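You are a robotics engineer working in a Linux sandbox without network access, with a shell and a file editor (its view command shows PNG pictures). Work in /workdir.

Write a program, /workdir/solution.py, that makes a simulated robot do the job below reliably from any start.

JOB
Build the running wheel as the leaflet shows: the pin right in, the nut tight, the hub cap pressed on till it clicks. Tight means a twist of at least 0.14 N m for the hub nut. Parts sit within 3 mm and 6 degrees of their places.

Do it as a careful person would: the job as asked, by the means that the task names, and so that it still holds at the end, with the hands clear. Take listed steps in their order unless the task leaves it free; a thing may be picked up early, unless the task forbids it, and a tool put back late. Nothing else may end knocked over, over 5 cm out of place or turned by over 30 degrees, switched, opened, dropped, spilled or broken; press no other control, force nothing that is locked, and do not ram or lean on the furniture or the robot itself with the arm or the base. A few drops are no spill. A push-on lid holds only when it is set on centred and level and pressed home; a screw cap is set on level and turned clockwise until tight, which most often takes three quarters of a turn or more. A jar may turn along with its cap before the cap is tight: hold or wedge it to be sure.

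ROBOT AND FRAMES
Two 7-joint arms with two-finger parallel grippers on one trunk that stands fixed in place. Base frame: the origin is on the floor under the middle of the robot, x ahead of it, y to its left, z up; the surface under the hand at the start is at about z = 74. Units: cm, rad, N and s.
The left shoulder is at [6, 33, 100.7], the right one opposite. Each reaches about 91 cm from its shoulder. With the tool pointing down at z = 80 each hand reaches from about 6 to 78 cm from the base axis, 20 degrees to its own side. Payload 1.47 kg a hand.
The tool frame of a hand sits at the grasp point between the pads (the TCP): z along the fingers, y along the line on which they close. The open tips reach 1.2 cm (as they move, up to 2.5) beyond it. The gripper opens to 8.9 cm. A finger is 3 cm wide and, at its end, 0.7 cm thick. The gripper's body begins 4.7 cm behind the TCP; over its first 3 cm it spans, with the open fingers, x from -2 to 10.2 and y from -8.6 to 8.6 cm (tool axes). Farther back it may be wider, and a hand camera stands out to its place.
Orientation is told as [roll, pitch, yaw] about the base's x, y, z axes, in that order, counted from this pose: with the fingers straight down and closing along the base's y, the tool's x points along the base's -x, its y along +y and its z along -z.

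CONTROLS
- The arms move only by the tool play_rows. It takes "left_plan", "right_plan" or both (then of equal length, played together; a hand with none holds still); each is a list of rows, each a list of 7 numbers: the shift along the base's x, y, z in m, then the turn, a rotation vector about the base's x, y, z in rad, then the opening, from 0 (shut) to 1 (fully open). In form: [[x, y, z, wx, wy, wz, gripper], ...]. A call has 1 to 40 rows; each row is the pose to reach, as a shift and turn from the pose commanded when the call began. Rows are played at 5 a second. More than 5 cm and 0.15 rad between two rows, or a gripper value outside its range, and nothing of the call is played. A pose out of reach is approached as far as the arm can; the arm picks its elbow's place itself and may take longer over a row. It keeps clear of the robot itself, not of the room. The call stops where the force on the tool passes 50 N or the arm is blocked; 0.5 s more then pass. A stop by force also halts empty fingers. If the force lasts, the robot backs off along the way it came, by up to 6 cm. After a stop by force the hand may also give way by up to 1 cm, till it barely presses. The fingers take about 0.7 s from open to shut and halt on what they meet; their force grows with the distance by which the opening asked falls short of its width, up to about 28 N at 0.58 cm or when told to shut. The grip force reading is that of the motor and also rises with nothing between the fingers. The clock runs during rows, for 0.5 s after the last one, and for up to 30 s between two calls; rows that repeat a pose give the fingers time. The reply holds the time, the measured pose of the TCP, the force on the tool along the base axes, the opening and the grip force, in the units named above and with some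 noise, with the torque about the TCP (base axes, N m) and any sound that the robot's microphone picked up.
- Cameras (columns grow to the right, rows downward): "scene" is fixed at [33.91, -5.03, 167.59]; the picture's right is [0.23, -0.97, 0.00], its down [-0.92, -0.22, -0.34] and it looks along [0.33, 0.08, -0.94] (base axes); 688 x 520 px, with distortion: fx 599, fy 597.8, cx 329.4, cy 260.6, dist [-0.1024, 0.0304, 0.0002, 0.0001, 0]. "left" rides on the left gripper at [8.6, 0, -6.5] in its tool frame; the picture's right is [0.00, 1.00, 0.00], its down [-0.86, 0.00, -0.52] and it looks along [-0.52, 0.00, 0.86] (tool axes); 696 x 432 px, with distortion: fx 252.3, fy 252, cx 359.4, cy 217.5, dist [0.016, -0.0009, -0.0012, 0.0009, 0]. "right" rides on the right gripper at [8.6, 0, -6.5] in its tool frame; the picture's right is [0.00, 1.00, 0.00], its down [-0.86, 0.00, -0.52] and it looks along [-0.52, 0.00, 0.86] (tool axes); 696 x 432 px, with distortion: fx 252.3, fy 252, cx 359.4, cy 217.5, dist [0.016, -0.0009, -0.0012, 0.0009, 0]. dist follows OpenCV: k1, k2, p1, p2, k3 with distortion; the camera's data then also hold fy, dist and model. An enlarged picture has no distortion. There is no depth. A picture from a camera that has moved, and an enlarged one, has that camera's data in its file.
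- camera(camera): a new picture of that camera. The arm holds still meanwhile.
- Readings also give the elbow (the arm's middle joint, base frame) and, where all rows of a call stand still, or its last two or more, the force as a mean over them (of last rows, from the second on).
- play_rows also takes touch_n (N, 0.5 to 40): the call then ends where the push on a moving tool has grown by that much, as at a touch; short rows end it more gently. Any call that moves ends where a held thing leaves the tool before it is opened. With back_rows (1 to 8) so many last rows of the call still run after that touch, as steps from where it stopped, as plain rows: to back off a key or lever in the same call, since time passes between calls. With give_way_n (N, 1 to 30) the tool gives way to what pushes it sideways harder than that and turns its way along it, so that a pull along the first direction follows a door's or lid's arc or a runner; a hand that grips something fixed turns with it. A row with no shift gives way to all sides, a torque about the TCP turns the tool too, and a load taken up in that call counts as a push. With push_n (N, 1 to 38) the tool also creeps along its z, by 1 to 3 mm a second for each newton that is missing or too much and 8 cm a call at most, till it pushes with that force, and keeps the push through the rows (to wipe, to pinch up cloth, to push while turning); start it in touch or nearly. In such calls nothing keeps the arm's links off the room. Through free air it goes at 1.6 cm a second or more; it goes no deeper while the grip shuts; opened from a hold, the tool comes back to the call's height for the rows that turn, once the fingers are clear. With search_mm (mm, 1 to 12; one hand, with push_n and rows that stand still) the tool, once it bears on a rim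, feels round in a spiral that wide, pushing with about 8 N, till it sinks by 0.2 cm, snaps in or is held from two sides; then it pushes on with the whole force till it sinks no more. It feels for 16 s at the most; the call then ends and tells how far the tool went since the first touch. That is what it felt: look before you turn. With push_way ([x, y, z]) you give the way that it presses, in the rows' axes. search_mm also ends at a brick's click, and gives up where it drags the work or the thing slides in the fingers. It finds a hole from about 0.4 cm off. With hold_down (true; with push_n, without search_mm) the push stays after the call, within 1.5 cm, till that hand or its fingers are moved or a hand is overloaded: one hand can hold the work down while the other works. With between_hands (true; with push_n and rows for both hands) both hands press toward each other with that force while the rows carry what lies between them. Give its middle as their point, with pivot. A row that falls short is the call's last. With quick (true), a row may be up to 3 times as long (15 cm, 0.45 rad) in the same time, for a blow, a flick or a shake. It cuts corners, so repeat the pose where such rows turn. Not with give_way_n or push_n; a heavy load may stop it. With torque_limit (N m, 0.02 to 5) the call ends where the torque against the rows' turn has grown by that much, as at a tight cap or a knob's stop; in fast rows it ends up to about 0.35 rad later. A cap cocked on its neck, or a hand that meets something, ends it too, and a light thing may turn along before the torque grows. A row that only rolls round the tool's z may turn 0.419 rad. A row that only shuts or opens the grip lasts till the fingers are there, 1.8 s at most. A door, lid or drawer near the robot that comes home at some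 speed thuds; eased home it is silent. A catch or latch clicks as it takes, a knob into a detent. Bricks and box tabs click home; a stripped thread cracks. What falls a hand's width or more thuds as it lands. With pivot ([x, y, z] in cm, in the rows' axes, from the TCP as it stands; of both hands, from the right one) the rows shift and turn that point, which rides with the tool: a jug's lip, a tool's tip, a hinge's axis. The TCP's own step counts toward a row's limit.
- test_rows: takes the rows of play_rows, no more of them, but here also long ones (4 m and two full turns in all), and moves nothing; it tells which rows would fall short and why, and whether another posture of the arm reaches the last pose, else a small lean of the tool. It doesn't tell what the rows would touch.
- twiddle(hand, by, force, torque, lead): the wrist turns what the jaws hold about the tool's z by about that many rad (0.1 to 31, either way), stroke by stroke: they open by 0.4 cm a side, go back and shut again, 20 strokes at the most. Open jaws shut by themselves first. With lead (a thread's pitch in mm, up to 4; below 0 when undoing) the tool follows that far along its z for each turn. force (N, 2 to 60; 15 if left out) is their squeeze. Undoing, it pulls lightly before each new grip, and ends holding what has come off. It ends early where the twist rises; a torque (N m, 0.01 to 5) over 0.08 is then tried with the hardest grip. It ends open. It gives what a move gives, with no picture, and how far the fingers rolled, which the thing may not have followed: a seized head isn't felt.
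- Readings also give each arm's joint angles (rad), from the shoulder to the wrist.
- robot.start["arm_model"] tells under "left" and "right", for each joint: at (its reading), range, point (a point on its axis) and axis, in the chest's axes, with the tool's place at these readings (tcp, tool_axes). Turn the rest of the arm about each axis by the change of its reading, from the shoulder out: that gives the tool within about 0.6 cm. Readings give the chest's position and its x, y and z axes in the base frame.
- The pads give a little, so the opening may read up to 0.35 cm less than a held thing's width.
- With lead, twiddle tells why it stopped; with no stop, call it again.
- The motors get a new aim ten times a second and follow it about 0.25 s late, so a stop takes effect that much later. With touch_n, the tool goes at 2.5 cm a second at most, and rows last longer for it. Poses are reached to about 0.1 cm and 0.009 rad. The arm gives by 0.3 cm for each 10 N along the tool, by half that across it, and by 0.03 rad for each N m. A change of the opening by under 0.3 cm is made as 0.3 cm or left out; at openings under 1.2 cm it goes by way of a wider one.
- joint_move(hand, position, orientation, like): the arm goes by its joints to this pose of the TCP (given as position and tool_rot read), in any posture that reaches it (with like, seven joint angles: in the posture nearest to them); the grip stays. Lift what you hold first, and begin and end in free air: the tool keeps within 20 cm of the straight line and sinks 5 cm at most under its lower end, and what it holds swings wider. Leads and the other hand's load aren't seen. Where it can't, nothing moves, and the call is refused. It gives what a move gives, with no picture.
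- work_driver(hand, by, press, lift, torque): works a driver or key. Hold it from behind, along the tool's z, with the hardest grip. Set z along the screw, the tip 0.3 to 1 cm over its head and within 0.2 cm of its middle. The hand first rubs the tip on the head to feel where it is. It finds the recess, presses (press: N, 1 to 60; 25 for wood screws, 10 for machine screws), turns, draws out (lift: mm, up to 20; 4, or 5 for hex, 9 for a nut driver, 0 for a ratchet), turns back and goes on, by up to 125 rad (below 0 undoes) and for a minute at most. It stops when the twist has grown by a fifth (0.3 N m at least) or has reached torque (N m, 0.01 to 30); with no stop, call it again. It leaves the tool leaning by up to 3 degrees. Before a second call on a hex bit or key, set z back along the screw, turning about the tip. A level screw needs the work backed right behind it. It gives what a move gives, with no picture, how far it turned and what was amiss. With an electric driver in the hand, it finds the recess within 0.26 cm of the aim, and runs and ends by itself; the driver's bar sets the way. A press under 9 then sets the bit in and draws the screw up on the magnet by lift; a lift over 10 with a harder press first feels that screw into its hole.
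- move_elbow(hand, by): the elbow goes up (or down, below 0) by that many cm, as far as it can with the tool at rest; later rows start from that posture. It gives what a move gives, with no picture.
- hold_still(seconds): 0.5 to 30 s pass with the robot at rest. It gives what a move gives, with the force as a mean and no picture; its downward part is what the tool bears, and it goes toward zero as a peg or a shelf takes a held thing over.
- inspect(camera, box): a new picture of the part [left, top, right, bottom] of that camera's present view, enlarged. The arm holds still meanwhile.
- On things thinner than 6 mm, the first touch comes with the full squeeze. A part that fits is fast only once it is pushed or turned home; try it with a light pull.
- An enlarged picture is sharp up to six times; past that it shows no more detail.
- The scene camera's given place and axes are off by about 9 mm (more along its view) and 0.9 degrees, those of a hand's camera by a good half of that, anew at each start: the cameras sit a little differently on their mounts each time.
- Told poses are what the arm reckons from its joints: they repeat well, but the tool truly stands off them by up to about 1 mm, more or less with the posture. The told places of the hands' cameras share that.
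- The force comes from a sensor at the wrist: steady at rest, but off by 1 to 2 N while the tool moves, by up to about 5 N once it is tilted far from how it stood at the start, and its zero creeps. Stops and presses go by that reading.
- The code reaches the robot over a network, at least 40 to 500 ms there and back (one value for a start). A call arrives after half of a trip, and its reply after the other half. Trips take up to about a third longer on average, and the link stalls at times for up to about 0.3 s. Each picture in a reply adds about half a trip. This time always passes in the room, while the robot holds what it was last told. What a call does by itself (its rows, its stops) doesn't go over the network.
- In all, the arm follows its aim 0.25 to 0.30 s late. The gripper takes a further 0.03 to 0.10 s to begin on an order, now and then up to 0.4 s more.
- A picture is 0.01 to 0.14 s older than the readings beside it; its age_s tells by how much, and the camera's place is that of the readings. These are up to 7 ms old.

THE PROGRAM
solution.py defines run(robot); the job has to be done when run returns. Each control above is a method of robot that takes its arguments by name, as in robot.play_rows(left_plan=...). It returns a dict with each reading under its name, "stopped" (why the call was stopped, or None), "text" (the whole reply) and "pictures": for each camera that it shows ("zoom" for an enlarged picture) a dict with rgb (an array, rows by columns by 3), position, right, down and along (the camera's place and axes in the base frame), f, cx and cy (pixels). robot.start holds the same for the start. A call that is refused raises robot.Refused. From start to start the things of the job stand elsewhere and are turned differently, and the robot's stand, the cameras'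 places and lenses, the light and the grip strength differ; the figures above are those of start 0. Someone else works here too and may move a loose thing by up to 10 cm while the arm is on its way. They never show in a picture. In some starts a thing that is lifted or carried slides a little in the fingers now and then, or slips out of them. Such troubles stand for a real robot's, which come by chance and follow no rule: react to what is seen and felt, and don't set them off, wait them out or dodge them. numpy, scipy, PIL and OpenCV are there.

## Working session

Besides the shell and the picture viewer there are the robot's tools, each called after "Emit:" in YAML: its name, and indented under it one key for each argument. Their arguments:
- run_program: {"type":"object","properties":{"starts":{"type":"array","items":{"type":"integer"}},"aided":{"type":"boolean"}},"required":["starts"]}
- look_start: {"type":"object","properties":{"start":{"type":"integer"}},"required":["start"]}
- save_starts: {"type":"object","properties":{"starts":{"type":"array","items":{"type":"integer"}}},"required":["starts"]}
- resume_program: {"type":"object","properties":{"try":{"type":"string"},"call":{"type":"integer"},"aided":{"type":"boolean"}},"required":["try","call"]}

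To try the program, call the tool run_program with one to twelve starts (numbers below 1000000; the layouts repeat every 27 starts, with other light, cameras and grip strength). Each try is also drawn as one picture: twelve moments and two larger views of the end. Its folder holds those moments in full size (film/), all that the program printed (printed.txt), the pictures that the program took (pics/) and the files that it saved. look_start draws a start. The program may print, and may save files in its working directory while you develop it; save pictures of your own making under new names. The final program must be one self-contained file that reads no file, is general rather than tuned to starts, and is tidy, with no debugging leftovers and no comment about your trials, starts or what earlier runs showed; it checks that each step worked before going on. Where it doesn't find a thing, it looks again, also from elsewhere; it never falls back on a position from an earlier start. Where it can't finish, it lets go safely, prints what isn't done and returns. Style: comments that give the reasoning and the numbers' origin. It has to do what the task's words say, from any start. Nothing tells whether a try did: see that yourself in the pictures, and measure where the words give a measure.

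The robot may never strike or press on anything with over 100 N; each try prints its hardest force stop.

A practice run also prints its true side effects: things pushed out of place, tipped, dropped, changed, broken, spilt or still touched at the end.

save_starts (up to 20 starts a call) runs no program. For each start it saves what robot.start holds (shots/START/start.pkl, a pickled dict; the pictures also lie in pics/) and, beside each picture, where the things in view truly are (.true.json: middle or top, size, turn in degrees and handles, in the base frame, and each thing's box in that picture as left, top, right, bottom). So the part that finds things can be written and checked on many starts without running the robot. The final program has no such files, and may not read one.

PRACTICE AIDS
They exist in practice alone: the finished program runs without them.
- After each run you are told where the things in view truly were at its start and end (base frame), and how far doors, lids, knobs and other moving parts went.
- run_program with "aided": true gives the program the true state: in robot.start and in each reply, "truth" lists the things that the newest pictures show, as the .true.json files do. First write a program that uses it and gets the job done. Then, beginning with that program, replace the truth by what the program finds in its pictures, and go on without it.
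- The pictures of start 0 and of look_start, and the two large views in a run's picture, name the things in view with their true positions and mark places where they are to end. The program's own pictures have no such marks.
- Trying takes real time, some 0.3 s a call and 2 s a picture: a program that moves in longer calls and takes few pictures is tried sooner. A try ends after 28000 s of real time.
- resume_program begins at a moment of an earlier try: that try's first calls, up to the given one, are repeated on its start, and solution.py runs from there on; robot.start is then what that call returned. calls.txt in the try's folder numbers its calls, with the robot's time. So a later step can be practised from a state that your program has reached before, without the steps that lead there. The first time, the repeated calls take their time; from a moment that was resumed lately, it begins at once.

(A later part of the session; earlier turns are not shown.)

```bash
cd /workdir; cat src/30_arm.py src/35_bench.py
```

```text
# ---------------------------------------------------------------- one arm and its camera

OPEN = 8.88          # cm, the full opening
CAMERA_AT = np.array([8.6, 0.0, -6.5])                       # as built, in the tool frame
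CAMERA_AXES = np.stack([Y, unit([-0.856, 0, -0.517]), unit([-0.517, 0, 0.856])], 1)


def finger_outline(side):
    """Edges of one fully open finger against the room, in the tool frame (measured in hand pictures).
    They run clockwise in the picture, so that their normals point from the black finger to the room."""
    edges = [([1.6, 5.07, -0.37], [1.6, 5.07, 0.63], 15), ([1.4, 4.92, 1.18], [1.4, 4.67, 1.18], 6),
             ([0.9, 4.42, 1.13], [-0.9, 4.42, 1.13], 20), ([-1.47, 4.42, 0.43], [-1.47, 4.42, -2.2], 30)]
    return np.concatenate([segment(*(np.array([a, b]) * [1, side, 1])[::-side], n) for a, b, n in edges])


class Arm:
    def __init__(self, robot, side):
        self.robot, self.side = robot, side
        self.mirror = 1 if side == "right" else -1
        model, chest = robot.start["arm_model"][side], np.array(robot.start["chest axes"]).T
        origin = np.array(robot.start["chest position"])
        self.zero, self.limits = np.array(model["at"]), np.array(model["range"])
        self.points = np.array(model["point"]) @ chest.T + origin
        self.axes = unit(np.array(model["axis"]) @ chest.T)
        self.tool = (chest @ model["tcp"] + origin,
                     Rotation.from_matrix(chest @ np.array(model["tool_axes"]).T).as_matrix())
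        self.lens = robot.start["pictures"][side]
        self.lens = View(self.lens, np.zeros(3), np.eye(3))
        self.camera_at, self.camera_axes = CAMERA_AT, CAMERA_AXES
        self.read(robot.start)
        self.grip = self.opening
        self.load = None        # what the fingers hold, in the tool frame

    def read(self, reply):
        side = self.side
        self.p = np.array(reply[side + "_position"], float)
        self.R = Rotation.from_euler("xyz", reply[side + "_tool_rot"]).as_matrix() @ DOWN
        self.q = np.array(reply[side + "_joint angles"], float)
        self.opening = reply[side + "_opening"]
        self.force = np.array(reply.get(side + "_mean force", reply[side + "_wrist_force"]), float)
        self.torque = np.array(reply[side + "_torque"], float)
        self.at_rest = False
        dbg_reply(self, reply)  #DBG
        return reply

    def hand(self):
        return hand_shape(round(10 * self.opening))[0].at(self.p, self.R)

    def fingers(self):
        return Thing("fingers", self.hand().solids[:4], p=self.p, R=self.R)

    def held(self):
        return self.load.carried(self.p, self.R)

    def skin(self, opening=None):
        """Points on the hand and on what it holds, in the tool frame."""
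        points = hand_shape(round(10 * (self.opening if opening is None else opening)))[1]
        return points if self.load is None else np.concatenate([points, self.load.skin(0.8)])

    # Kinematics, from the arm model.

    def forward(self, q):
        R, t, points, axes = np.eye(3), np.zeros(3), [], []
        for point, axis, change in zip(self.points, self.axes, q - self.zero):
            points.append(R @ point + t)
            axes.append(R @ axis)
            step = rotation(axis * change)
            R, t = R @ step, t + R @ (point - step @ point)
        return R @ self.tool[0] + t, R @ self.tool[1], np.array(points), np.array(axes)

    def solve(self, p, R, q):
        """Joint angles for a pose, found from the guess q, with the elbow kept up; None if out of reach."""
        q = np.array(q, float)
        for k in range(60):
            here, turned, points, axes = self.forward(q)
            error = np.r_[(p - here) / 30, rotvec(R @ turned.T)]
            J = np.vstack([np.cross(axes, here - points).T / 30, axes.T])
            inverse = J.T @ np.linalg.inv(J @ J.T + 1e-4 * np.eye(6))
            elbow = -0.7 * q[2] * np.eye(7)[2] * (k < 45)
            step = inverse @ error + elbow - inverse @ (J @ elbow)
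            q = np.clip(q + step * min(1, 0.4 / (np.abs(step).max() + 1e-9)),
                        self.limits[:, 0] + 0.08, self.limits[:, 1] - 0.08)
            if np.abs(step).max() < 2e-3 and norm(error) < 1e-3:
                break
        # An elbow straighter than 0.6 rad leaves no reach in hand for small corrections.
        return q if norm(error) < 2e-3 and q[3] > 0.6 else None

    def posture(self, p, R):
        """An elbow-up posture for a pose, with the wrist joint above the line of the tool."""
        flange = p - 24.7 * R[:, 2] - self.points[0]
        bearing = self.mirror * np.arctan2(flange[1], flange[0])
        best = None
        wrists = ((0, 1.1), (-1.2, 0.8), (1.2, 0.8), (-2.2, 1.2), (2.2, 1.2))
        for fifth, sixth in wrists if R[2, 2] > -0.9 else wrists[:1]:
            q = np.array([bearing, 0.5, 0, 1.7, fifth, sixth, 0])
            _, turned, _, axes = self.forward(q)
            q[6] = rotvec(R @ (swing(turned[:, 2], R[:, 2]) @ turned).T) @ R[:, 2] * (axes[6] @ turned[:, 2])
            q = self.solve(p, R, q)
            if q is not None:
                cost = abs(q[2]) + 0.2 * abs(q[4]) + 2 * max(0, -q[5] - 0.3) + max(0, abs(q[6]) - 2.7)
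                if best is None or cost < best[0]:
                    best = cost, q
        return None if best is None or best[0] > 1.2 else best[1]

    # Moves.

    def play(self, rows, **options):
        return self.read(self.robot.play_rows(**{self.side + "_plan": rows}, **options))

    def row(self, shift=np.zeros(3), spin=np.zeros(3)):
        return [*map(float, shift / 100), *map(float, spin), float(np.clip(self.grip / OPEN, 0, 1))]

    def move(self, p, R=None, step=3.5, rest=0, **options):
        """Straight to a pose, `step` cm a row, then `rest` rows of standing still."""
        while True:
            shift, spin = np.array(p) - self.p, rotvec((self.R if R is None else R) @ self.R.T)
            n = int(max(1, np.ceil(norm(shift) / step), np.ceil(norm(spin) / 0.13)))
            rows = [self.row(shift * k / n, spin * k / n) for k in range(1, n + 1)] + [self.row(shift, spin)] * rest
            reply = self.play(rows[:40], **options)
            if reply["stopped"] or n <= 40:
                return reply

    def settle(self, p, R=None, within=0.04, tries=3, **options):
        """Move, then correct the millimetre of play in the joints by the readings."""
        for _ in range(tries):
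            reply = self.move(p, R, **options)
            if reply["stopped"] or norm(self.p - p) < within:
                break
        return reply

    def jaws(self, opening, rows=1):
        self.grip = opening
        return self.play([self.row()] * rows)

    def shift(self, way, step=3.5, rest=0, **options):
        """Move by this much from the pose last asked for, so that no play is taken up sideways."""
        n = int(np.ceil(norm(way) / step))
        return self.play([self.row(way * min(k + 1, n) / n) for k in range(n + rest)], **options)

    def joints_to(self, p, R, q):
        orientation = Rotation.from_matrix(R @ DOWN).as_euler("xyz")
        return self.read(self.robot.joint_move(hand=self.side, position=list(map(float, p)),
                                               orientation=list(map(float, orientation)), like=list(map(float, q))))

    def feel(self, seconds=0.5):
        self.read(self.robot.hold_still(seconds=seconds))
        self.at_rest = True
        return self.force

    # Pictures. Their pose comes from the tool's readings and the calibrated mount.

    def eye(self, p=None, R=None):
        p, R = (self.p, self.R) if p is None else (p, R)
        return p + R @ self.camera_at, R @ self.camera_axes

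    def enlarge(self, box):
        if not self.at_rest:
            self.feel()     # the arm creeps a few tenths of a millimetre just after a move
        picture = self.robot.inspect(camera=self.side, box=[int(b) for b in box])["pictures"]["zoom"]
        view = View(picture, *self.eye())
        view.screens = [self.fingers()] + ([] if self.load is None else [self.held()])
        dbg_view(self, view)  #DBG
        return view

    def zoom(self, point, size):
        """An enlarged picture, `size` cm high at that point; six times is the most that stays sharp."""
        self.lens.C, self.lens.R = self.eye()
        whole = np.array(self.lens.rgb.shape[1::-1])
        half = whole / 2 * np.clip(size * self.lens.scale(point) / whole[1], 1 / 6, 0.95)
        middle = np.clip(self.lens.pixel(point), half, whole - half)
        return self.enlarge(np.r_[middle - half, middle + half])

    def calibrate(self):
        """The camera sits up to about a centimetre off its nominal mount. The open fingers are the one
        thing in view whose place in the tool frame is known, so the mount is fitted to their edges."""
        views = [self.enlarge(box) for box in ([130, 240, 310, 432], [410, 240, 590, 432])]
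        for view in views:
            view.C, view.R = np.zeros(3), np.eye(3)

        def edges(view, p, R):
            return p + (finger_outline(1 if view is views[1] else -1) - CAMERA_AT) @ CAMERA_AXES @ R.T

        (p, R), share = locate(views, edges, (np.zeros(3), np.eye(3)), [0.8] * 3 + [0.4] * 3, sweep=[2, 2, 2],
                               reaches=(14, 8, 5, 3), image=lambda view: view.tones.max(2))
        if share > 0.85:
            self.camera_axes = CAMERA_AXES @ R.T
            self.camera_at = CAMERA_AT - self.camera_axes @ p
        dbg(self.side, 'cal', self.camera_at - CAMERA_AT, np.degrees(rotvec(self.camera_axes @ CAMERA_AXES.T)), share)  #DBG
        return share > 0.85


# ---------------------------------------------------------------- the bench: what lies where, and moving among it

SIGHT = turn(Y, -20) @ Z    # the line of sight in the tool frame: that far off its z, the fingers are out of the picture


def clearance(points, obstacles):
    return min(obstacle.distance(points).min() for obstacle in obstacles)


class Bench:
    """The two arms, and what they have seen of the table."""

    def __init__(self, robot):
        self.robot = robot
        self.right, self.left = Arm(robot, "right"), Arm(robot, "left")
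        self.board = None
        self.fixed = [TABLE]
        self.things = []        # what lies loose, each where it was last seen
        self.stand = None       # the frame of foot and upright, once they are joined
        self.joined = []        # what has been put together, told in that frame
        self.holding = False    # whether the left hand steadies the upright

    def obstacles(self, arm, *but):
        other = self.left if arm is self.right else self.right
        return ([thing for thing in self.fixed + self.things if thing not in but] + self.built()
                + [other.hand()] + ([] if other.load is None else [other.held()]))

    def built(self):
        return [part.carried(self.stand.p, self.stand.R) for part in self.joined]

    def neighbours(self, thing):
        """What may hide some of a loose thing."""
        return [other for other in self.things + self.built() if other is not thing and other.distance(thing.p) < 10]

    def lying(self, name):
        return [thing for thing in self.things if thing.name == name]

    def update(self, old, new=None):
        self.things = [thing for thing in self.things if thing is not old] + [new] * (new is not None)
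        return new

    def rest_pose(self, arm):
        """High over the near part of the table, out of the other arm's way."""
        return np.array([42.0, -20, 103] if arm is self.right else [40.0, 42, 103]), FAR

    def go(self, arm, p, R):
        """Through free air to a pose, by the joints. The way is checked for hand and load, and if it is
        tight it is bent upward, or led by way of the arm's rest pose."""
        p, obstacles, skin = np.array(p, float), self.obstacles(arm), arm.skin()

        def room(q):
            place, axes = arm.forward(q)[:2]
            return clearance(place + skin @ axes.T, obstacles)

        goal = (p, R, arm.posture(p, R))
        if goal[2] is None:
            raise Trouble("the %s arm does not reach %s" % (arm.side, np.round(p)))
        margin = min(2.0, room(arm.q) - 0.1, room(goal[2]) - 0.1)
        up, over, rest = [(*pose, arm.posture(*pose)) for pose in (
            (arm.p + 8 * Z - 4 * X, arm.R), (p + 8 * Z - 4 * X, R), self.rest_pose(arm))]
        for stops in [], [up], [over], [up, over], [rest], [up, rest], [rest, over], [up, rest, over]:
            joints = [arm.q] + [stop[2] for stop in stops + [goal]]
            if any(q is None for q in joints) or not all(
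                    room(q) > margin for a, b in zip(joints, joints[1:])
                    for q in np.linspace(a, b, 3 + int(14 * np.abs(b - a).max()))[1:]):
                continue
            dbg('go', arm.side, p, len(stops), margin)  #DBG
            try:
                for stop in stops + [goal]:
                    reply = arm.joints_to(*stop)
                    if reply["stopped"]:
                        raise Trouble("the %s arm was stopped on its way: %s" % (arm.side, reply["stopped"]))
                return
            except self.robot.Refused:
                dbg('refused', sys.exc_info()[1])  #DBG
                continue
        raise Trouble("no free way for the %s arm to %s" % (arm.side, np.round(p)))

    def park(self, arm):
        if norm(arm.p - self.rest_pose(arm)[0]) > 1:
            self.go(arm, *self.rest_pose(arm))

    def let_go(self):
        if self.holding:
            self.holding = False
            self.left.jaws(6, 2)
            self.left.move(self.left.p + 6 * Z)
            self.left.move(self.left.p + [-2, 6, 4])
            self.park(self.left)

    def use(self, arm):
        """Make way for an arm: the other one goes to rest, unless it is steadying the upright."""
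        if arm is self.left:
            self.park(self.right)
            self.let_go()
        elif not self.holding:
            self.park(self.left)

    def nearer(self, point):
        """The arm for a place: the right one, which does the fitting, as far out as it reaches with ease."""
        right, left = (norm((point - arm.points[0])[:2]) for arm in (self.right, self.left))
        return self.right if right < max(72, left) else self.left

    def peer(self, arm, point, size, distance, turns, but=None):
        """A picture of a point, `size` cm high there, with the first of these tool axes that is free and in
        reach and has a clear view."""
        obstacles, screens = self.obstacles(arm), self.obstacles(arm, but)
        for R in turns:
            way = R @ SIGHT
            p, sight = point - distance * way - R @ arm.camera_at, point - np.arange(size / 2, distance, 0.5)[:, None] * way
            if (clearance(p + arm.skin() @ R.T, obstacles) > 2.5 and clearance(sight, screens) > 0.7
                    and arm.posture(p, R) is not None):
                try:
                    self.go(arm, p, R)
                except Trouble:
                    continue
                return arm.zoom(point, size)
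        raise Trouble("the %s arm finds no place from which to see %s" % (arm.side, np.round(point)))

    def look(self, arm, point, size, distance, lean=30, unlike=None, but=None):
        """Peer down at the table, with the tool leaning by about `lean`, or else so as to see the point
        some 30 degrees from the view `unlike`."""
        def cost(R):
            forward, sideways = np.degrees(np.arcsin(R[:, 2] @ outward[:, :2]))
            miss = forward - lean if unlike is None else angle(R @ SIGHT, point - unlike.C) - 32
            return abs(miss) + 0.4 * abs(sideways) + 0.3 * angle(R @ SIGHT, -Z)

        self.use(arm)
        outward = turn(Z, heading(point - arm.points[0]))
        turns = [outward @ turn(Y, -forward) @ turn(X, sideways) @ FAR
                 for forward in range(0, 51, 10) for sideways in (0, -15, 15, -30, 30)]
        return self.peer(arm, point, size, distance, sorted(turns, key=cost), but)

    # Finding things.

    def overview(self, arm, lean=20):
        """The near and the far half of the table on this arm's side, each 32 by 51 cm."""
        y = -16 if arm is self.right else 26
        return [self.look(arm, np.array([x, y, TABLE_Z + 4]), 30, 33, lean) for x in (47, 72)]

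    def scene_views(self):
        """The fixed camera's picture in enlarged quarters; it places things to a centimetre or two."""
        views, (rows, columns) = [], self.robot.start["pictures"]["scene"]["rgb"].shape[:2]
        for left, top in itertools.product((0, 0.45), repeat=2):
            box = np.array([left, top, left + 0.55, top + 0.55]) * [columns, rows, columns, rows]
            picture = self.robot.inspect(camera="scene", box=[int(b) for b in box])["pictures"]["zoom"]
            views.append(View(picture, np.array(picture["position"]),
                              np.stack([picture["right"], picture["down"], picture["along"]], 1)))
        return views

    def sightings(self, views, shape):
        """Rough poses of a part in these views, likeliest first, leaving out what is known to be something else."""
        big = PATCH[shape.name][0] > 20
        seen = [patch for group in ([views] if big else [[view] for view in views]) for patch in patches(group, shape.name)]
        taken, found = self.fixed[3:] + self.things + self.built(), []
        for _, p, way in sorted(seen, key=lambda patch: patch[0]):
            if big or clearance(p + Tube(0.5, (0, 3)).skin(0.3), taken + found) > 0:
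                found.append(rough_pose(shape, p, way))
        return found

    def survey(self):
        """Calibrate both cameras, find the board, and note roughly where each part lies."""
        for arm, y in (self.right, -10), (self.left, 25):
            # The arms begin with their elbows out, close to the wall; this posture has them upright.
            for x in 45, 40, 50:
                p = np.array([x, y, 100.0])
                arm.joints_to(p, DOWN, arm.posture(p, DOWN))
                if arm.opening < OPEN - 0.1:
                    arm.jaws(OPEN)
                if arm.calibrate():
                    break
            else:
                raise Trouble("the %s camera does not show its own fingers clearly" % arm.side)
        for lean in 20, 35, 10:
            views = self.overview(self.left, lean) + self.overview(self.right, lean)
            for _, p, way in patches(views, "board"):
                guess = BOARD.at(p, frame(way * np.sign(way[1]), Z))
                board, share = guess.fit(views, [1, 1, 0, 0, 0, 2], reaches=(16, 9, 5, 3))
                dbg('board', board.p, board.R[:, 0], share)  #DBG
                if share > 0.2:
                    self.board = board
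                    self.fixed += [board] + [thing.carried(board.p, board.R) for thing in [FIXTURES] + KEEP_OUT]
                    for shape in DRUM, FOOT, UPRIGHT, PIN, NUT, WASHER, WASHER, BEARING, BEARING, CAP, SPACER:
                        self.things += self.sightings(views, shape)[:1]
                    dbg_things(self.things)  #DBG
                    return self.true_up(self.right)
        raise Trouble("the work board was not found")

    def true_up(self, arm):
        """The fingers pin the camera down only near themselves; it may still be turned by half a degree about
        them. That shows as a small part seeming to shift while the camera comes straight toward it."""
        for guess in self.lying("washer") + self.lying("bearing"):
            views = [self.look(arm, guess.p, 7, distance, 20, but=guess) for distance in (42, 17)]
            thing, share = guess.fit(views[1:], [1, 1, 1, 0, 0, 0], sweep=[1.2, 1.2, 0])
            thing = self.settled(thing)
            (far, share), (near, share2) = (thing.fit([view], [1, 1, 0, 0, 0, 0], sweep=[0.6, 0.6, 0]) for view in views)
            lever = views[1].C - views[0].C
            spin = np.cross(lever, near.p - far.p) / (lever @ lever)
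            dbg('true_up', far.p, near.p, share, share2, np.degrees(spin @ arm.R))  #DBG
            if min(share, share2) > 0.7 and norm(spin) < 0.035 and norm(lever) < 28:
                change, tips = rotation(spin @ arm.R), 0.8 * Z
                arm.camera_at, arm.camera_axes = tips + change @ (arm.camera_at - tips), change @ arm.camera_axes
                return

    def examine(self, arm, guess):
        """Look closely at a thing from two sides and fit its pose. None if it is not there."""
        middle, size, distance = close_up(guess)
        views, rays = [], []
        for _ in range(2):
            views.append(self.look(arm, middle, size, distance, unlike=views[0] if views else None, but=guess))
            near = [p for _, p, _ in patches(views[-1:], guess.name) if size < 20 and norm((p - middle)[:2]) < 3]
            if near:
                middle = min(near, key=lambda p: norm(p - middle))
                rays.append((views[-1].C, unit(middle - views[-1].C)))
        middle = crossing(rays) if len(rays) == 2 else middle
        thing, share = fit_loose(guess, middle, views, self.neighbours(guess))
        dbg_found('examine', thing, share)  #DBG
        return self.settled(thing) if share > SURE else None

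    def settled(self, thing):
        """A thing that stands or lies level rests on one of a few surfaces, whose heights are known better
        than two pictures tell them."""
        if thing.R[2, 2] < 0 and thing.name in ("washer", "spacer", "bearing", "nut"):     # alike at both ends
            thing = thing.at(thing.p, thing.R @ turn(X, 180))
        axis = thing.R[:, 2]
        level = min(Z, -Z, across(axis, Z) + 1e-9 * X, key=lambda way: angle(axis, way))
        if thing.name == "pin" or angle(axis, level) > 7:
            return thing
        thing = thing.at(thing.p, swing(axis, level) @ thing.R)
        on_peg = self.fixed[2].distance(thing.p) < 0.6 and thing.name in ("washer", "bearing")
        surfaces = TABLE_Z + np.array([0, BOARD_TOP, BOARD_TOP + (PEG_SHOULDER if on_peg else 1)])
        gap = min(surfaces + ROUNDING - thing.skin()[:, 2].min(), key=abs)
        return thing.at(thing.p + Z * gap * (abs(gap) < 0.4))

    def find(self, shape, arm=None):
        """A part's exact pose. If it is no longer where it was, the search widens."""
        def searches():
            for guess in self.lying(shape.name)[:1]:
                yield [guess]
                yield self.sightings([self.look(self.nearer(guess.p), guess.p, 30, 33, 20)], shape)
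            for lean in 20, 40:
                yield self.sightings(self.overview(self.right, lean), shape)
                yield self.sightings(self.overview(self.left, lean), shape)
                self.park(self.left)
                yield self.sightings(self.scene_views(), shape)

        for guesses in searches():
            for guess in guesses[:3]:
                self.update(guess, guess)
                try:
                    thing = self.examine(arm or self.nearer(guess.p), guess)
                except Trouble:
                    dbg('examine failed', sys.exc_info()[1])  #DBG
                    thing = None
                if self.update(guess, thing):
                    return thing
        raise Trouble("the %s was not found" % shape.name)
```

```bash
cd /workdir; cat src/40_handle.py src/60_run.py
```

```text
# ---------------------------------------------------------------- picking up and putting down

# A grip: what it costs, the tool's axes, the point between the pads, how far the fingertips reach past
# that point, and the width there.
Grip = collections.namedtuple("Grip", "cost R point depth width")


def off_centre(yaw):
    """The cost of a heading: nothing where the wrist is in the middle of its range."""
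    return abs((yaw + 160) % 360 - 180) / 10


def squared(load):
    """A load, in the tool frame, once the pads have centred it and turned it square to themselves."""
    square = frame(Y, load.R[:, 2] * [1, 0, 1])
    return load.at(load.p * [1, 0, 1], square @ turn(Z, 180 * (load.R[1, 1] < 0)))


def fitting_grips(thing):
    """Grips from which a part can go straight to its place."""
    if thing.name == "upright":
        # 3 cm below the axle, leaning 10 degrees so that the hand's body clears the axle's tip.
        yield Grip(0, thing.R @ turn(Y, -10) @ LEVEL, thing.point(0, 0, 9.4), 0.15, 3.6)
    elif thing.name == "pin":
        # By the head, leaning back over it: at the socket the hand then keeps clear of upright and left hand.
        axis = thing.R[:, 2]
        level = frame(np.cross(axis, Z), -across(Z, axis))
        for lean, along, depth in itertools.product((26, 22), (0.3, 0, -0.3), (0.4, 0.25, 0.1, 0)):
            yield Grip(26 - lean - 10 * along - 40 * depth, level @ turn(Y, -lean),
                       thing.p - along * axis, depth, 1.6)
    elif angle(thing.R[:, 2], Z) < 30:
        # Along the axis, as deep as may be, but short of the face that a nut, cap or drum is to seat with.
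        height, width, deepest = {"washer": (0, 2.57, 0.5), "spacer": (0, 1.59, 0.5), "bearing": (0, 2.18, 0.6),
                                  "nut": (0, 2.9, 0.5), "cap": (0, 1.78, 0.4), "drum": (1, 3.34, 0.45)}[thing.name]
        for yaw, depth in itertools.product(range(-180, 180, 10), np.arange(deepest, 0.05, -0.13)):
            yield Grip(off_centre(yaw) + 60 * (deepest - depth), frame(-turn(Z, yaw) @ Y, -thing.R[:, 2]),
                       thing.point(0, 0, height), depth, width)


def moving_grips(thing):
    """Grips good enough to move a small part to a better place, standing it up on the way if need be."""
    if thing.name == "pin":
        axis = thing.R[:, 2]
        for side, along, lean in itertools.product((1, -1), (2.8, 3.6, 4.4, 5.2, 0), (0, 15)):
            for depth in (0.3, 0.2) if along else (0.5, 0.3):
                yaw = heading(side * axis)
                yield Grip(off_centre(yaw) + lean + 3 * abs(along - 2) - 40 * depth, leaning(yaw, lean),
                           thing.p - along * axis, depth, 0.6 if along else 1.6)
        return
    top, width = thing.R[:, 2], 2 * thing.solids[0].radii[0]
    tipped = 7 < angle(top, Z) < 173
    for yaw in (heading(top), heading(-top)) if tipped else range(-180, 180, 15):
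        for lean, aside, depth in itertools.product(range(-30, 46, 5 if tipped else 10), (0, 0.7), (0.55, 0.42, 0.3, 0.12)):
            R = leaning(yaw, lean)
            # A leaning finger reaches deeper if the part is held near its lower corner.
            point = thing.p + np.sign(lean) * aside * R[:, 0]
            yield Grip(off_centre(yaw) + 0.3 * abs(lean) + 1.5 * righting(top @ R)[1] + 8 * aside - 60 * depth,
                       R, point, depth, width)


def righting(top):
    """The lean at which a part, with its top end this way in the tool frame, stands most nearly upright,
    and by how many degrees it still misses. The camera and the hand's box limit the lean near the table."""
    wanted = (np.degrees(np.arctan2(top[0], -top[2])) + 167) % 360 - 167
    lean = float(np.clip(wanted, -25, 50))
    return lean, angle(leaning(0, lean) @ top, Z)


class Hands(Bench):
    def plan_grip(self, arm, thing, grips):
        """The cheapest grip that is free and in reach, as the tool's pose, the opening to come in with and
        the part's width; or None. Close quarters cost extra, since they leave less room for error."""
        obstacles = [other for other in self.obstacles(arm, thing) if other.distance(thing.p) < 30]
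        options = [(grip.cost + extra, k, grip, gap, margin) for k, grip in enumerate(grips)
                   for extra, gap, margin in ((0, 1.4, 0.35), (25, 0.7, 0.12))]
        reached = {}
        for _, _, grip, gap, margin in sorted(options):
            p = grip.point + (grip.depth - fingertips(grip.width)) * grip.R[:, 2]
            skin = np.concatenate([arm.skin(grip.width), arm.skin(grip.width + gap)])
            skin = (skin + margin * np.sign(skin) * [1, 1, 0]) @ grip.R.T
            key, back = grip.R.round(3).tobytes(), 7 * grip.R[:, 2]
            if reached.get(key, True) and all(clearance(p - k * back + skin, obstacles) > 0.06 for k in (0, 0.2, 0.5)):
                reached[key] = all(arm.posture(place, grip.R) is not None for place in (p, p - back))
                if reached[key]:
                    dbg('grip', thing.name, 'z', grip.R[:, 2], 'y', grip.R[:, 1], 'depth', grip.depth, 'gap', gap)  #DBG
                    return p, grip.R, grip.width + gap, grip.width
        return None

    def take(self, arm, thing, plan):
        """Grip a thing and lift it. It is looked at once more from just above: that takes out the arm's own
        error in this posture, and shows whether it still lies there."""
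        p, R, opening, width = plan
        self.use(arm)
        arm.jaws(opening)
        self.go(arm, p - 7 * R[:, 2], R)
        middle, size, _ = close_up(thing)
        view = arm.zoom(middle, 0.8 * size)
        seen, share = thing.fit([view], [0.4, 0.4, 0.02, 0, 0, 1.5], self.neighbours(thing), sweep=[0.5, 0.5, 0])
        dbg_found('above', seen, share)  #DBG
        if share < THERE:
            raise Trouble("the %s is not where it was" % thing.name)
        change = seen.R @ thing.R.T
        p, R = seen.p + change @ (p - thing.p), change @ R
        self.update(thing, seen)
        arm.move(p - 3.5 * R[:, 2], R)
        if arm.settle(p, R, 0.06, step=1, touch_n=8)["stopped"] and norm(arm.p - p) > 0.25:
            arm.move(p - 7 * R[:, 2], R)
            raise Trouble("the fingers met something on the way to the %s" % thing.name)
        arm.jaws(0, 2)
        if not -0.45 < arm.opening - width < 0.2:
            arm.jaws(opening)
            arm.move(p - 7 * R[:, 2], R)
            raise Trouble("the fingers did not close on the %s" % thing.name)
        self.update(seen)
        arm.load = squared(seen.within(arm.p, arm.R))
        arm.shift(1.5 * Z, 0.5)
        arm.shift(6.5 * Z, 2)
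        self.check_load(arm)

    def check_load(self, arm, view=None):
        """See how the load sits in the fingers now. The pads fix it across them, but it may have slid along
        them or turned about the line between them. One picture hardly tells how far away it is, so a slide
        is taken to be either downhill or along the fingers."""
        if arm.opening < 0.2:
            self.lost(arm)
        held, pads = arm.held(), arm.p + (fingertips(arm.opening) - 0.5) * arm.R[:, 2]
        # Where to aim, the picture's size, the longest slide looked for, and the slack at right angles to it.
        middle, size, longest, aside = {"upright": ((-2, 0, 7), 17, 5, 0.2), "pin": ((0, 0, -3), 9, 1.4, 0.1),
                                        "drum": ((0, 0, 1.6), 20, 1, 0.03)}.get(held.name, ((0, 0, 0), 4.5, 1.2, 0.02))
        view, fits = view or arm.zoom(held.point(*middle), size), []
        ways = [arm.R[:, 2]] * (angle(arm.R[:, 2], -Z) > 20) + [-Z]
        for tilt, way, slide in [(0, -Z, 0)] + list(itertools.product((0, 4, -4, 9, -9, 16, -16), ways, [longest / 2 + 0.4])):
            axes = frame(arm.R[:, 1], across(way, arm.R[:, 1]))
            start = held.within(pads, np.eye(3)).carried(pads + max(slide - 0.8, 0) * axes[:, 2], turn(arm.R[:, 1], tilt))
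            seen, share = start.fit([view], [aside, 0.03, 0.1 + slide, 0.3, 4, 0.3], about=pads, axes=axes,
                                    sweep=[0, 0, slide] if slide else None)
            # Unmoved is likelier, and a small part's tilt shows too little to be believed lightly.
            fits.append((share + 0.05 * (not slide) - 0.05 / size * angle(seen.R[:, 2], held.R[:, 2]), seen))
            if max(fit[0] for fit in fits) > 0.8 and way[2] == -1:
                break
        share, seen = max(fits, key=lambda fit: fit[0])
        dbg_load(arm, seen, share, len(fits))  #DBG
        if share < SURE:
            self.set_down(arm)
            raise Trouble("the %s sat badly in the fingers" % held.name)
        arm.load = seen.within(arm.p, arm.R)

    def lost(self, arm):
        """What has left the fingers is looked for first below them."""
        thing, arm.load = arm.held(), None
        place = close_up(thing)[0] * [1, 1, 0] + (TABLE_Z + PATCH[thing.name][2]) * Z
        self.things.insert(0, rough_pose(thing, place, unit(across(thing.R[:, 2], Z) + 1e-3 * X)))
        raise Trouble("the %s slipped out of the fingers" % thing.name)

    def free_spots(self, arm, radius):
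        """Bare places on the table between the robot and the board, nearest to the right hand's work first."""
        edge = self.board.point(-14.5, 0, 0)
        spots = [np.array([edge[0] - radius - gap, edge[1] + y, TABLE_Z])
                 for y in ((3, 6, 9, 12) if radius > 9 else (-14, -19, -9, -24, -4, 3)) for gap in (0.6, 3, 6)]
        return [spot for spot in spots
                if clearance(spot + Tube(radius + 0.3, (0.1, 4)).skin(0.5), self.things + self.fixed[1:] + self.built()) > 0]

    def set_down(self, arm):
        """Put the load down on a free spot: a round part as near upright as the hand can turn it, the pin level."""
        load = arm.load
        if load.name == "pin":
            lean = min(range(-30, 31), key=lambda lean: abs((leaning(0, lean) @ load.R)[2, 2] - 0.07))
        else:
            lean = righting(-load.R[:, 0] if load.name == "upright" else load.R[:, 2])[0]
        for spot, yaw in itertools.product(self.free_spots(arm, {"drum": 9.5, "upright": 8, "pin": 7.5}.get(load.name, 5)),
                                           (0, 40, -40, 90, -90, 140, -140, 180)):
            R = leaning(yaw, lean)
            skin = arm.skin() @ R.T
            p = spot - R @ close_up(load)[0] * [1, 1, 0] - Z * (skin[:, 2].min() - 0.05)
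            if (clearance(p + skin, self.obstacles(arm, TABLE)) > (0.3 if load.name == "drum" else 0.8)
                    and all(arm.posture(p + rise * Z, R) is not None for rise in (0, 7))):
                try:
                    self.go(arm, p + 7 * Z, R)
                except Trouble:
                    continue
                arm.move(p + 1.2 * Z, R)
                arm.move(p, R, step=0.25, touch_n=4)
                self.things.insert(0, arm.held())
                arm.load = None
                arm.jaws(arm.opening + 1.2, 4)
                arm.shift(7 * Z, 2)
                return
        raise Trouble("there is no free spot for the %s" % load.name)

    def relocate(self, thing):
        grips = list((fitting_grips if thing.name in ("drum", "upright") else moving_grips)(thing))
        first = self.nearer(thing.p)
        for arm in first, first, self.left if first is self.right else self.right:
            self.use(arm)
            plan = self.plan_grip(arm, thing, grips)
            if plan:
                self.take(arm, thing, plan)
                return self.set_down(arm)
            self.let_go()
        raise Trouble("neither hand can get at the %s" % thing.name)

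    def recover(self):
        """After a failed step: draw the hands back into free air, and note what has left the fingers."""
        for arm in [self.right] + [self.left] * (not self.holding):
            if clearance(arm.p + arm.skin() @ arm.R.T, self.obstacles(arm)) < 2:
                arm.shift(-6 * arm.R[:, 2] if arm.load is None or arm.R[2, 2] > -0.1 else 6 * Z, 1, touch_n=15)
            if arm.load is not None and arm.opening < 0.2:
                with contextlib.suppress(Trouble):
                    self.lost(arm)
        if self.left.load is not None:
            self.set_down(self.left)

    def attempt(self, step):
        for _ in range(5):
            try:
                return step()
            except (Trouble, self.robot.Refused) as trouble:
                dbg('TROUBLE', trouble)  #DBG
                last = trouble
                with contextlib.suppress(Trouble, self.robot.Refused):
                    self.recover()
        raise Trouble(last)
```

```bash
cd /workdir; cat src/50_build.py
```

```text
# ---------------------------------------------------------------- the leaflet's steps

ON_AXLE = turn(Y, -90)                      # axes of a round part on the axle, in the stand's frame
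# The left hand's pose on the upright: set back so that the drum clears it, and leaning a little for reach.
STEADY_AT, STEADY_AXES = np.array([FACE + 2.0, 0, 15.1]), leaning(0, 4)
ROUND = [(1, 0), (-1, 0), (0, 1), (0, -1), (1, 1), (-1, -1), (1, -1), (-1, 1)]


class Builder(Hands):
    def aim(self, place, nominal):
        """The right tool's pose, near the axes `nominal`, that brings its load to the pose `place`."""
        load = self.right.load
        R = swing(nominal @ load.R[:, 2], place.R[:, 2]) @ nominal
        return place.p - R @ load.p, R

    def draw_back(self, way):
        self.right.shift(self.stand.R @ np.array(way, float), 2)

    def fetch(self, shape):
        """Get a part into the right hand, held as it has to be fitted. One that lies on its side, out of reach
        or hemmed in is first moved to a free spot."""
        for _ in range(6):
            if self.right.load is not None:
                return
            thing = self.find(shape)
            plan = self.plan_grip(self.right, thing, fitting_grips(thing))
            if plan and self.stand and not self.holding:
                self.steady()
                plan = self.plan_grip(self.right, thing, fitting_grips(thing))
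            if plan:
                self.take(self.right, thing, plan)
            else:
                self.relocate(thing)
        raise Trouble("the %s could not be brought into a pose to grip" % shape.name)

    # Steps 1 and 2.

    def sight_socket(self, foot):
        """With the upright hovering over the socket, the left camera sees both at once, so that its own
        errors drop out of the way from one to the other."""
        arm = self.right
        views = [self.peer(self.left, foot.point(0, 2.5, SOCKET_TOP + 0.8), 9, 28,
                           [leaning(yaw, lean) for yaw in yaws for lean in (60, 70)], foot)
                 for yaws in ((-90, -82), (-60, -68))]
        self.park(self.left)
        moved = []
        for thing, side, sweep in (arm.held(), 1.8, [1, 0.4, 1.2]), (foot, SOCKET_SIDE, [0.8, 0.8, 0.4]):
            expected = HOLE.at([0, side, PIN_HEIGHT], turn(X, -90)).carried(thing.p, thing.R)
            hole, share = expected.fit(views, [0.6, 0.4, 0.4, 0, 0, 0], sweep=sweep, reaches=(6, 4, 3))
            dbg('hole', thing.name, hole.p, hole.p - expected.p, share)  #DBG
            if share < SURE:
                raise Trouble("the %s was not seen where it should be" % thing.name)
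            moved.append(thing.at(thing.p + hole.p - expected.p))
        arm.load = moved[0].within(arm.p, arm.R)
        return self.update(foot, moved[1])

    def raise_upright(self):
        arm = self.right
        if arm.load is None:
            # What lies close behind the foot would be hard to get at once the upright stands.
            for thing in self.lying("spacer") + self.lying("nut") + self.lying("cap"):
                if any(foot.distance(thing.p) < 6 and thing.p[0] > foot.p[0] for foot in self.lying("foot")):
                    self.relocate(self.find(thing))
        foot = self.find(FOOT, self.left)
        self.fetch(UPRIGHT)
        self.use(arm)
        R = foot.R @ arm.load.R.T
        self.go(arm, foot.point(0, 0, SOCKET_TOP + 5) - R @ arm.load.p, R)
        self.check_load(arm)
        R = foot.R @ arm.load.R.T
        arm.move(foot.point(0, 0, SOCKET_TOP + 1.5) - R @ arm.load.p, R, step=1.5, rest=2, touch_n=6)
        foot = self.sight_socket(foot)
        R = foot.R @ arm.load.R.T
        # The upright's chamfers forgive about a millimetre; a miss lands on the socket's rim and is tried aside.
        for x, y in [(0, 0)] + ROUND:
            p = foot.point(0.13 * x, 0.13 * y, 0) - R @ arm.load.p
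            arm.settle(p + (SOCKET_TOP + 0.5) * Z, R, step=0.5)
            arm.shift(-(SOCKET_TOP + 0.7) * Z, 0.3, touch_n=8)
            dbg('socket', x, y, arm.p - p, arm.force)  #DBG
            if arm.p[2] - p[2] < 0.5:
                break
            arm.move(p + (SOCKET_TOP + 1.2) * Z, R, step=0.5)
        else:
            raise Trouble("the upright did not go into the socket")
        # The foot is loose. If the left hand would not reach the upright, the stand is slid toward it.
        toward = unit((self.left.points[0] - foot.p) * [1, 1, 0])
        for distance in np.arange(0, 15, 0.5):
            if self.left.posture(foot.point(*STEADY_AT) + distance * toward + 2.5 * Z, foot.R @ STEADY_AXES) is not None:
                break
        if distance:
            arm.shift(0.25 * Z)
            arm.shift(distance * toward, 0.4, touch_n=15)
        dbg('slid', distance)  #DBG
        self.update(foot)
        self.stand, self.joined = foot.at(arm.held().p * [1, 1, 0] + foot.p[2] * Z), [FOOT, UPRIGHT]
        arm.load = None
        arm.jaws(6, 3)
        self.draw_back([-12, 0, 1])

    # The left hand keeps the loose stand from sliding and tipping while parts are pushed on.

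    def steady(self):
        if self.holding:
            return
        arm = self.left
        self.park(self.right)
        if arm.load is not None:
            self.set_down(arm)
        arm.jaws(6)
        self.go(arm, self.stand.point(*STEADY_AT) + [-3, 1, 7], self.stand.R @ STEADY_AXES)
        view = arm.zoom(self.stand.point(-1, 0, 11), 12)
        upright, share = UPRIGHT.at(self.stand.p, self.stand.R).fit(
            [view], [1, 1, 0.03, 0.5, 0.5, 2], self.built()[:1] + self.built()[2:], sweep=[1.5, 1.5, 0])
        dbg_found('steady', upright, share)  #DBG
        if share > SURE:
            self.stand = upright
        p, R = self.stand.point(*STEADY_AT), turn(Z, heading(self.stand.R[:, 0])) @ STEADY_AXES
        arm.move(p + 2.5 * Z, R)
        arm.settle(p, R, 0.06, step=1, touch_n=10)
        arm.jaws(0, 2)
        self.holding = True
        if abs(arm.opening - 3.5) > 0.35:
            self.let_go()
            raise Trouble("the left hand did not get hold of the upright")
        arm.play([arm.row()] * 8, push_n=15, push_way=[0, 0, -1], hold_down=True)
        dbg('held', arm.p - p, arm.force)  #DBG
        self.sight_stand()

    def sight_stand(self):
        """Foot and upright, from two sides with the right camera; this gives the axle's direction."""
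        arm, views = self.right, []
        for offset in (-16, -9, 1), (-17, 2, -2):
            self.go(arm, self.stand.point(*offset) + (AXLE_HEIGHT + 1) * Z, self.stand.R @ LEVEL)
            views.append(arm.zoom(self.stand.point(-3, 0, 10), 13))
        others = [self.left.hand()] + self.built()[:1] + self.built()[2:]
        stand, share = UPRIGHT.at(self.stand.p, self.stand.R).fit(views, [1, 1, 0.2, 1, 2, 3], others, sweep=[1, 1, 0])
        dbg_found('stand', stand, share); dbg('   ', np.degrees(rotvec(stand.R)))  #DBG
        if share < SURE:
            raise Trouble("the upright is not where it was put")
        self.stand = stand
        if arm.load is None and len(self.joined) > 2:
            self.sight_tip()

    # Step 3.

    def insert_pin(self):
        arm = self.right
        self.fetch(PIN)
        self.steady()
        foot = FOOT.at(self.stand.p * [1, 1, 0] + (TABLE_Z + BOARD_TOP + 1) * Z, leaning(heading(self.stand.R[:, 0]), 0) @ FAR)
        home = PIN.at([0, -SOCKET_SIDE - 1, PIN_HEIGHT], turn(X, 90))

        def pose(out):
            """The tool's pose with the pin that far from home."""
            return self.aim(home.at(home.p - out * Y).carried(foot.p, foot.R), foot.R @ leaning(-90, -26))

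        # The hole is seen once over the pin's head, and once beside its tip.
        self.go(arm, pose(8.5)[0] + 8.5 * Z, pose(8.5)[1])
        views = [arm.zoom(foot.point(0, -SOCKET_SIDE, PIN_HEIGHT), 5)]
        for attempt in range(3):
            arm.move(pose(7.6)[0] - 0.2 * Z, pose(7.6)[1], step=1.5, touch_n=8)
            views.append(arm.zoom(foot.point(0, -SOCKET_SIDE - 3, PIN_HEIGHT), 7))
            self.check_load(arm, views[-1])
            expected = HOLE.at([0, -SOCKET_SIDE, PIN_HEIGHT], turn(X, 90)).carried(foot.p, foot.R)
            hole, share = expected.fit(views[-1 if attempt else 0:], [0.5, 0.1 if attempt else 0.4, 0.2, 0, 0, 0],
                                       sweep=[0.8, 0.5 * (not attempt), 0.4], reaches=(6, 4, 3))
            dbg('hole', hole.p, hole.p - expected.p, share)  #DBG
            if share < THERE:
                raise Trouble("the pin's hole was not seen")
            foot = foot.at(foot.p + hole.p - expected.p)
            arm.settle(*pose(6.6), step=0.5)
            arm.shift(6.0 * foot.R[:, 1], 0.3, touch_n=6)
            out = (home.carried(foot.p, foot.R).p - arm.held().p) @ foot.R[:, 1]
            dbg('pin out', out, arm.force)  #DBG
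            if out < 1.4:
                break
        else:
            arm.move(*pose(9), step=0.5)
            raise Trouble("the pin did not go into its hole")
        # The fingers stand out past the head, so the last bit is pushed with their shut tips.
        arm.load, R = None, arm.R
        self.joined.append(home)
        arm.jaws(2.8, 2)
        corner = foot.point(0, -SOCKET_SIDE - 2, PIN_HEIGHT + 0.2) - R @ [-1.45, 0, fingertips(0)]
        arm.move(corner - (out + 0.8) * foot.R[:, 1], R, step=1)
        arm.jaws(0, 2)
        arm.shift((out + 1.3) * foot.R[:, 1], 0.2, touch_n=10)
        dbg('pin pushed', arm.p - corner, arm.force)  #DBG
        arm.shift(-3 * foot.R[:, 1] + Z, 1)
        arm.jaws(5)
        pin, share = home.carried(foot.p, foot.R).fit([arm.zoom(foot.point(*home.p), 6)], [0.05, 1, 0.03, 0, 0, 0],
                                                      [foot], axes=foot.R, sweep=[0, 1.5, 0])
        dbg('pin seen', pin.within(foot.p, foot.R).p - home.p, share)  #DBG
        arm.shift(-3 * foot.R[:, 1] + 8 * Z)

    # Steps 4 to 11.

    def seat(self, shape):
        """Where a part belongs on the axle, in the stand's frame: against the parts that are on it already."""
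        x = FACE - sum(np.ptp(BORE[part.name]) for part in self.joined[3:])
        return shape.at([x + BORE[shape.name][0], 0, AXLE_HEIGHT], ON_AXLE)

    def on_axle(self, x):
        """The right tool's pose with the mouth of its load's bore, or else its fingertips, at x on the axle."""
        arm = self.right
        if arm.load is None:
            return self.stand.point(x - fingertips(arm.opening), 0, AXLE_HEIGHT), self.stand.R @ LEVEL
        place = arm.load.at([x + BORE[arm.load.name][0], 0, AXLE_HEIGHT], ON_AXLE)
        return self.aim(place.carried(self.stand.p, self.stand.R), self.stand.R @ LEVEL)

    def reached(self):
        """The x to which that point has come."""
        return (self.right.p - self.on_axle(0)[0]) @ self.stand.R[:, 0]

    def advance(self, x, force, step=0.2):
        """Along the axle to x, or till the push has grown to that force. Returns how far short it ended."""
        self.right.shift((x - self.reached()) * self.stand.R[:, 0], step, touch_n=force)
        dbg('advance', x, force, 'short', x - self.reached(), self.right.force)  #DBG
        return x - self.reached()

    def sight_tip(self):
        """The axle's tip is seen nearly end on, and then together with the load, so that what error there is
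        in the camera's place is the same for both."""
        arm, views = self.right, []
        p, R = self.on_axle(AXLE_TIP - 7)
        self.go(arm, p - 3 * Z, R)
        views.append(arm.zoom(self.stand.point(AXLE_TIP + 0.5, 0, AXLE_HEIGHT), 5))
        gap = 1.0 + (0 if arm.load is None else arm.load.solids[0].radii[0])        # the camera looks past its rim
        arm.move(*self.on_axle(AXLE_TIP - gap), step=2)
        views.append(arm.zoom(self.stand.point(AXLE_TIP - gap / 2 - 0.2, 0, AXLE_HEIGHT), 5))
        if arm.load is not None:
            self.check_load(arm, views[1])
        end, share = AXLE_END.at(self.stand.p, self.stand.R).fit(views, [0.2, 0.3, 0.3, 0, 0, 0], self.built()[3:],
                                                                 sweep=[0, 0.5, 0.5], reaches=(8, 5, 3))
        dbg('tip', end.p - self.stand.p, share, end.point(AXLE_TIP, 0, AXLE_HEIGHT))  #DBG
        if share < THERE:
            raise Trouble("the axle's tip was not seen")
        self.stand = self.stand.at(end.p)

    def line_up(self, shape):
        """Fetch a part and bring it just before the axle's tip."""
        arm = self.right
        self.fetch(shape)
        self.steady()
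        if shape is DRUM:       # it hides the tip, which was sighted when the left hand took hold
            self.go(arm, *self.on_axle(AXLE_TIP - 4))
            self.check_load(arm)
        else:
            self.sight_tip()
        arm.settle(*self.on_axle(AXLE_TIP - 0.5), step=0.5)

    def twist(self, angles, force):
        """Turn the right hand about the axle through these angles, pushing along it."""
        arm, along = self.right, self.stand.R[:, 0]
        if arm.load is None:
            return arm.play([arm.row(spin=roll * arm.R[:, 2]) for roll in angles], push_n=force)
        return arm.play([arm.row(spin=roll * along) for roll in angles], push_n=force,
                        push_way=along.tolist(), pivot=(arm.held().p - arm.p).tolist())

    def wring(self, force):
        """Push while twisting to and fro. A bearing grips the axle with some 25 N; when it turns, most of that
        friction lies round the axle, and less force moves it along. Returns how far it went."""
        before = self.reached()
        swing = [0.4, 0.8, 0.4, 0] if self.right.load is None else [0.14, 0.28, 0.42, 0.28, 0.14, 0]
        self.twist((swing + [-roll for roll in swing]) * 3 + [0], force)
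        arm = self.right; dbg('wring', force, before - AXLE_TIP, self.reached() - AXLE_TIP, arm.force, arm.opening)  #DBG
        return self.reached() - before

    def search(self):
        arm = self.right
        r = arm.play([arm.row()] * 2, push_n=8, search_mm=4)
        dbg('search', self.reached() - AXLE_TIP, arm.force, r['text'].split('first touch')[-1][:110])  #DBG

    def slide_on(self, shape):
        arm, seat = self.right, self.seat(shape)
        goal, tight = seat.p[0] - BORE[shape.name][0], shape is BEARING
        self.line_up(shape)
        self.advance(AXLE_TIP + 1.6, 4)
        for remedy in [lambda: self.wring(15), self.search, lambda: self.wring(20)] if tight else [self.search]:
            if self.reached() < AXLE_TIP + 1.2:
                remedy()
        if self.reached() < AXLE_TIP + 1.2:
            arm.move(*self.on_axle(AXLE_TIP - 1.5), step=0.5)
            raise Trouble("the %s did not go on the axle" % shape.name)
        if shape is DRUM:
            self.advance(goal + 0.5, 10, 0.3)
        elif self.reached() < goal - 1.2 and not tight:
            self.advance(goal - 0.9, 10, 0.4)
        self.push_home(seat)

    def push_home(self, seat):
        """Let go of a part that hangs on the axle, and push it to its seat with the fingertips astride the axle."""
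        arm = self.right
        rear, goal = self.reached() - np.ptp(BORE[seat.name]), seat.p[0] - BORE[seat.name][1]
        proud = 0.4 * (seat.name == "drum")     # the hub's rim
        if arm.force[0] < -6:
            arm.shift(0.03 * arm.force[0] * self.stand.R[:, 0])
        if seat.name == 'drum': trr(self,'bearing','drum','washer')  #DBG
        arm.load = None
        self.joined.append(seat)
        arm.jaws(arm.opening + 0.9, 2)
        arm.move(*self.on_axle(rear - proud - 1.0), step=0.6)
        arm.jaws(1.15 if seat.name == "spacer" else 1.4, 2)
        short = self.advance(goal - proud + 0.7, 5) - 0.7
        if seat.name in ('bearing', 'drum'):
            for _ in range(5):
                trr(self,'bearing','drum','washer')  #DBG
                if self.wring(17) < 0.15:
                    break
            dbg('left', goal - proud - self.reached())  #DBG
        arm.move(*self.on_axle(AXLE_TIP - 1.5), step=1)
        arm.jaws(4.5)
        view = arm.zoom(self.stand.point(*seat.p), 7)
        seen, share = seat.carried(self.stand.p, self.stand.R).fit(
            [view], [0.5, 0.04, 0.04, 0, 2, 2], self.built()[:-1], axes=self.stand.R, sweep=[1, 0, 0])
        dbg('home', short, 'seen', seen.within(self.stand.p, self.stand.R).p - seat.p, share)  #DBG
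        self.draw_back([-7, 0, 0])

    def screw_on(self):
        arm = self.right
        self.line_up(NUT)
        along = self.stand.R[:, 0]
        save(self,'s_nut')  #DBG
        for attempt in range(2):
            self.advance(AXLE_TIP + 2.0, 4)
            trr(self,'nut','washer')  #DBG
            if attempt:
                self.search()
            self.twist(list(np.arange(1, 15) * 0.14) + [1.96] * 2, 5)
            pushed = arm.force @ along
            dbg('turned', (arm.held().within(self.stand.p,self.stand.R).p[0] + .7 - AXLE_TIP), arm.force); trr(self,'nut','washer')  #DBG
            arm.shift(-0.45 * along, 0.15, rest=3)
            dbg('pull', arm.force); trr(self,'nut','washer')  #DBG
            if arm.force @ along > 2:
                break
            arm.shift(-0.8 * along)
            arm.settle(*self.on_axle(AXLE_TIP - 0.5), step=0.5)
        else:
            raise Trouble("the nut did not take the thread")
        arm.shift(0.3 * along)
        x = arm.held().within(self.stand.p, self.stand.R).p[0]
        arm.load = None
        arm.jaws(3.9, 2)
        arm.settle(*self.on_axle(x + 0.3), step=0.5)
        for k in range(6):
            r = arm.read(self.robot.twiddle(hand="right", by=8 if k < 2 else 31, force=15, torque=0.18, lead=1.25))
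            dbg('twiddle', self.reached() - AXLE_TIP, arm.opening, r['stopped']); trr(self,'nut','washer')  #DBG
            if r["stopped"]:
                break
        self.joined.append(self.seat(NUT))
        arm.jaws(4.5)
        arm.move(*self.on_axle(AXLE_TIP - 8), step=2)

    def press_cap(self):
        arm = self.right
        self.line_up(CAP)
        save(self,'s_cap')  #DBG
        self.advance(AXLE_TIP + 1.2, 4)
        trr(self,'nut','cap')  #DBG
        for force in 8, 12, 16, 20, 25:
            r = arm.play([arm.row()] * 6, push_n=force)
            dbg('cap', force, self.reached() - AXLE_TIP, arm.force); trr(self,'nut','cap')  #DBG
            if 'click' in r['text']:
                break
```

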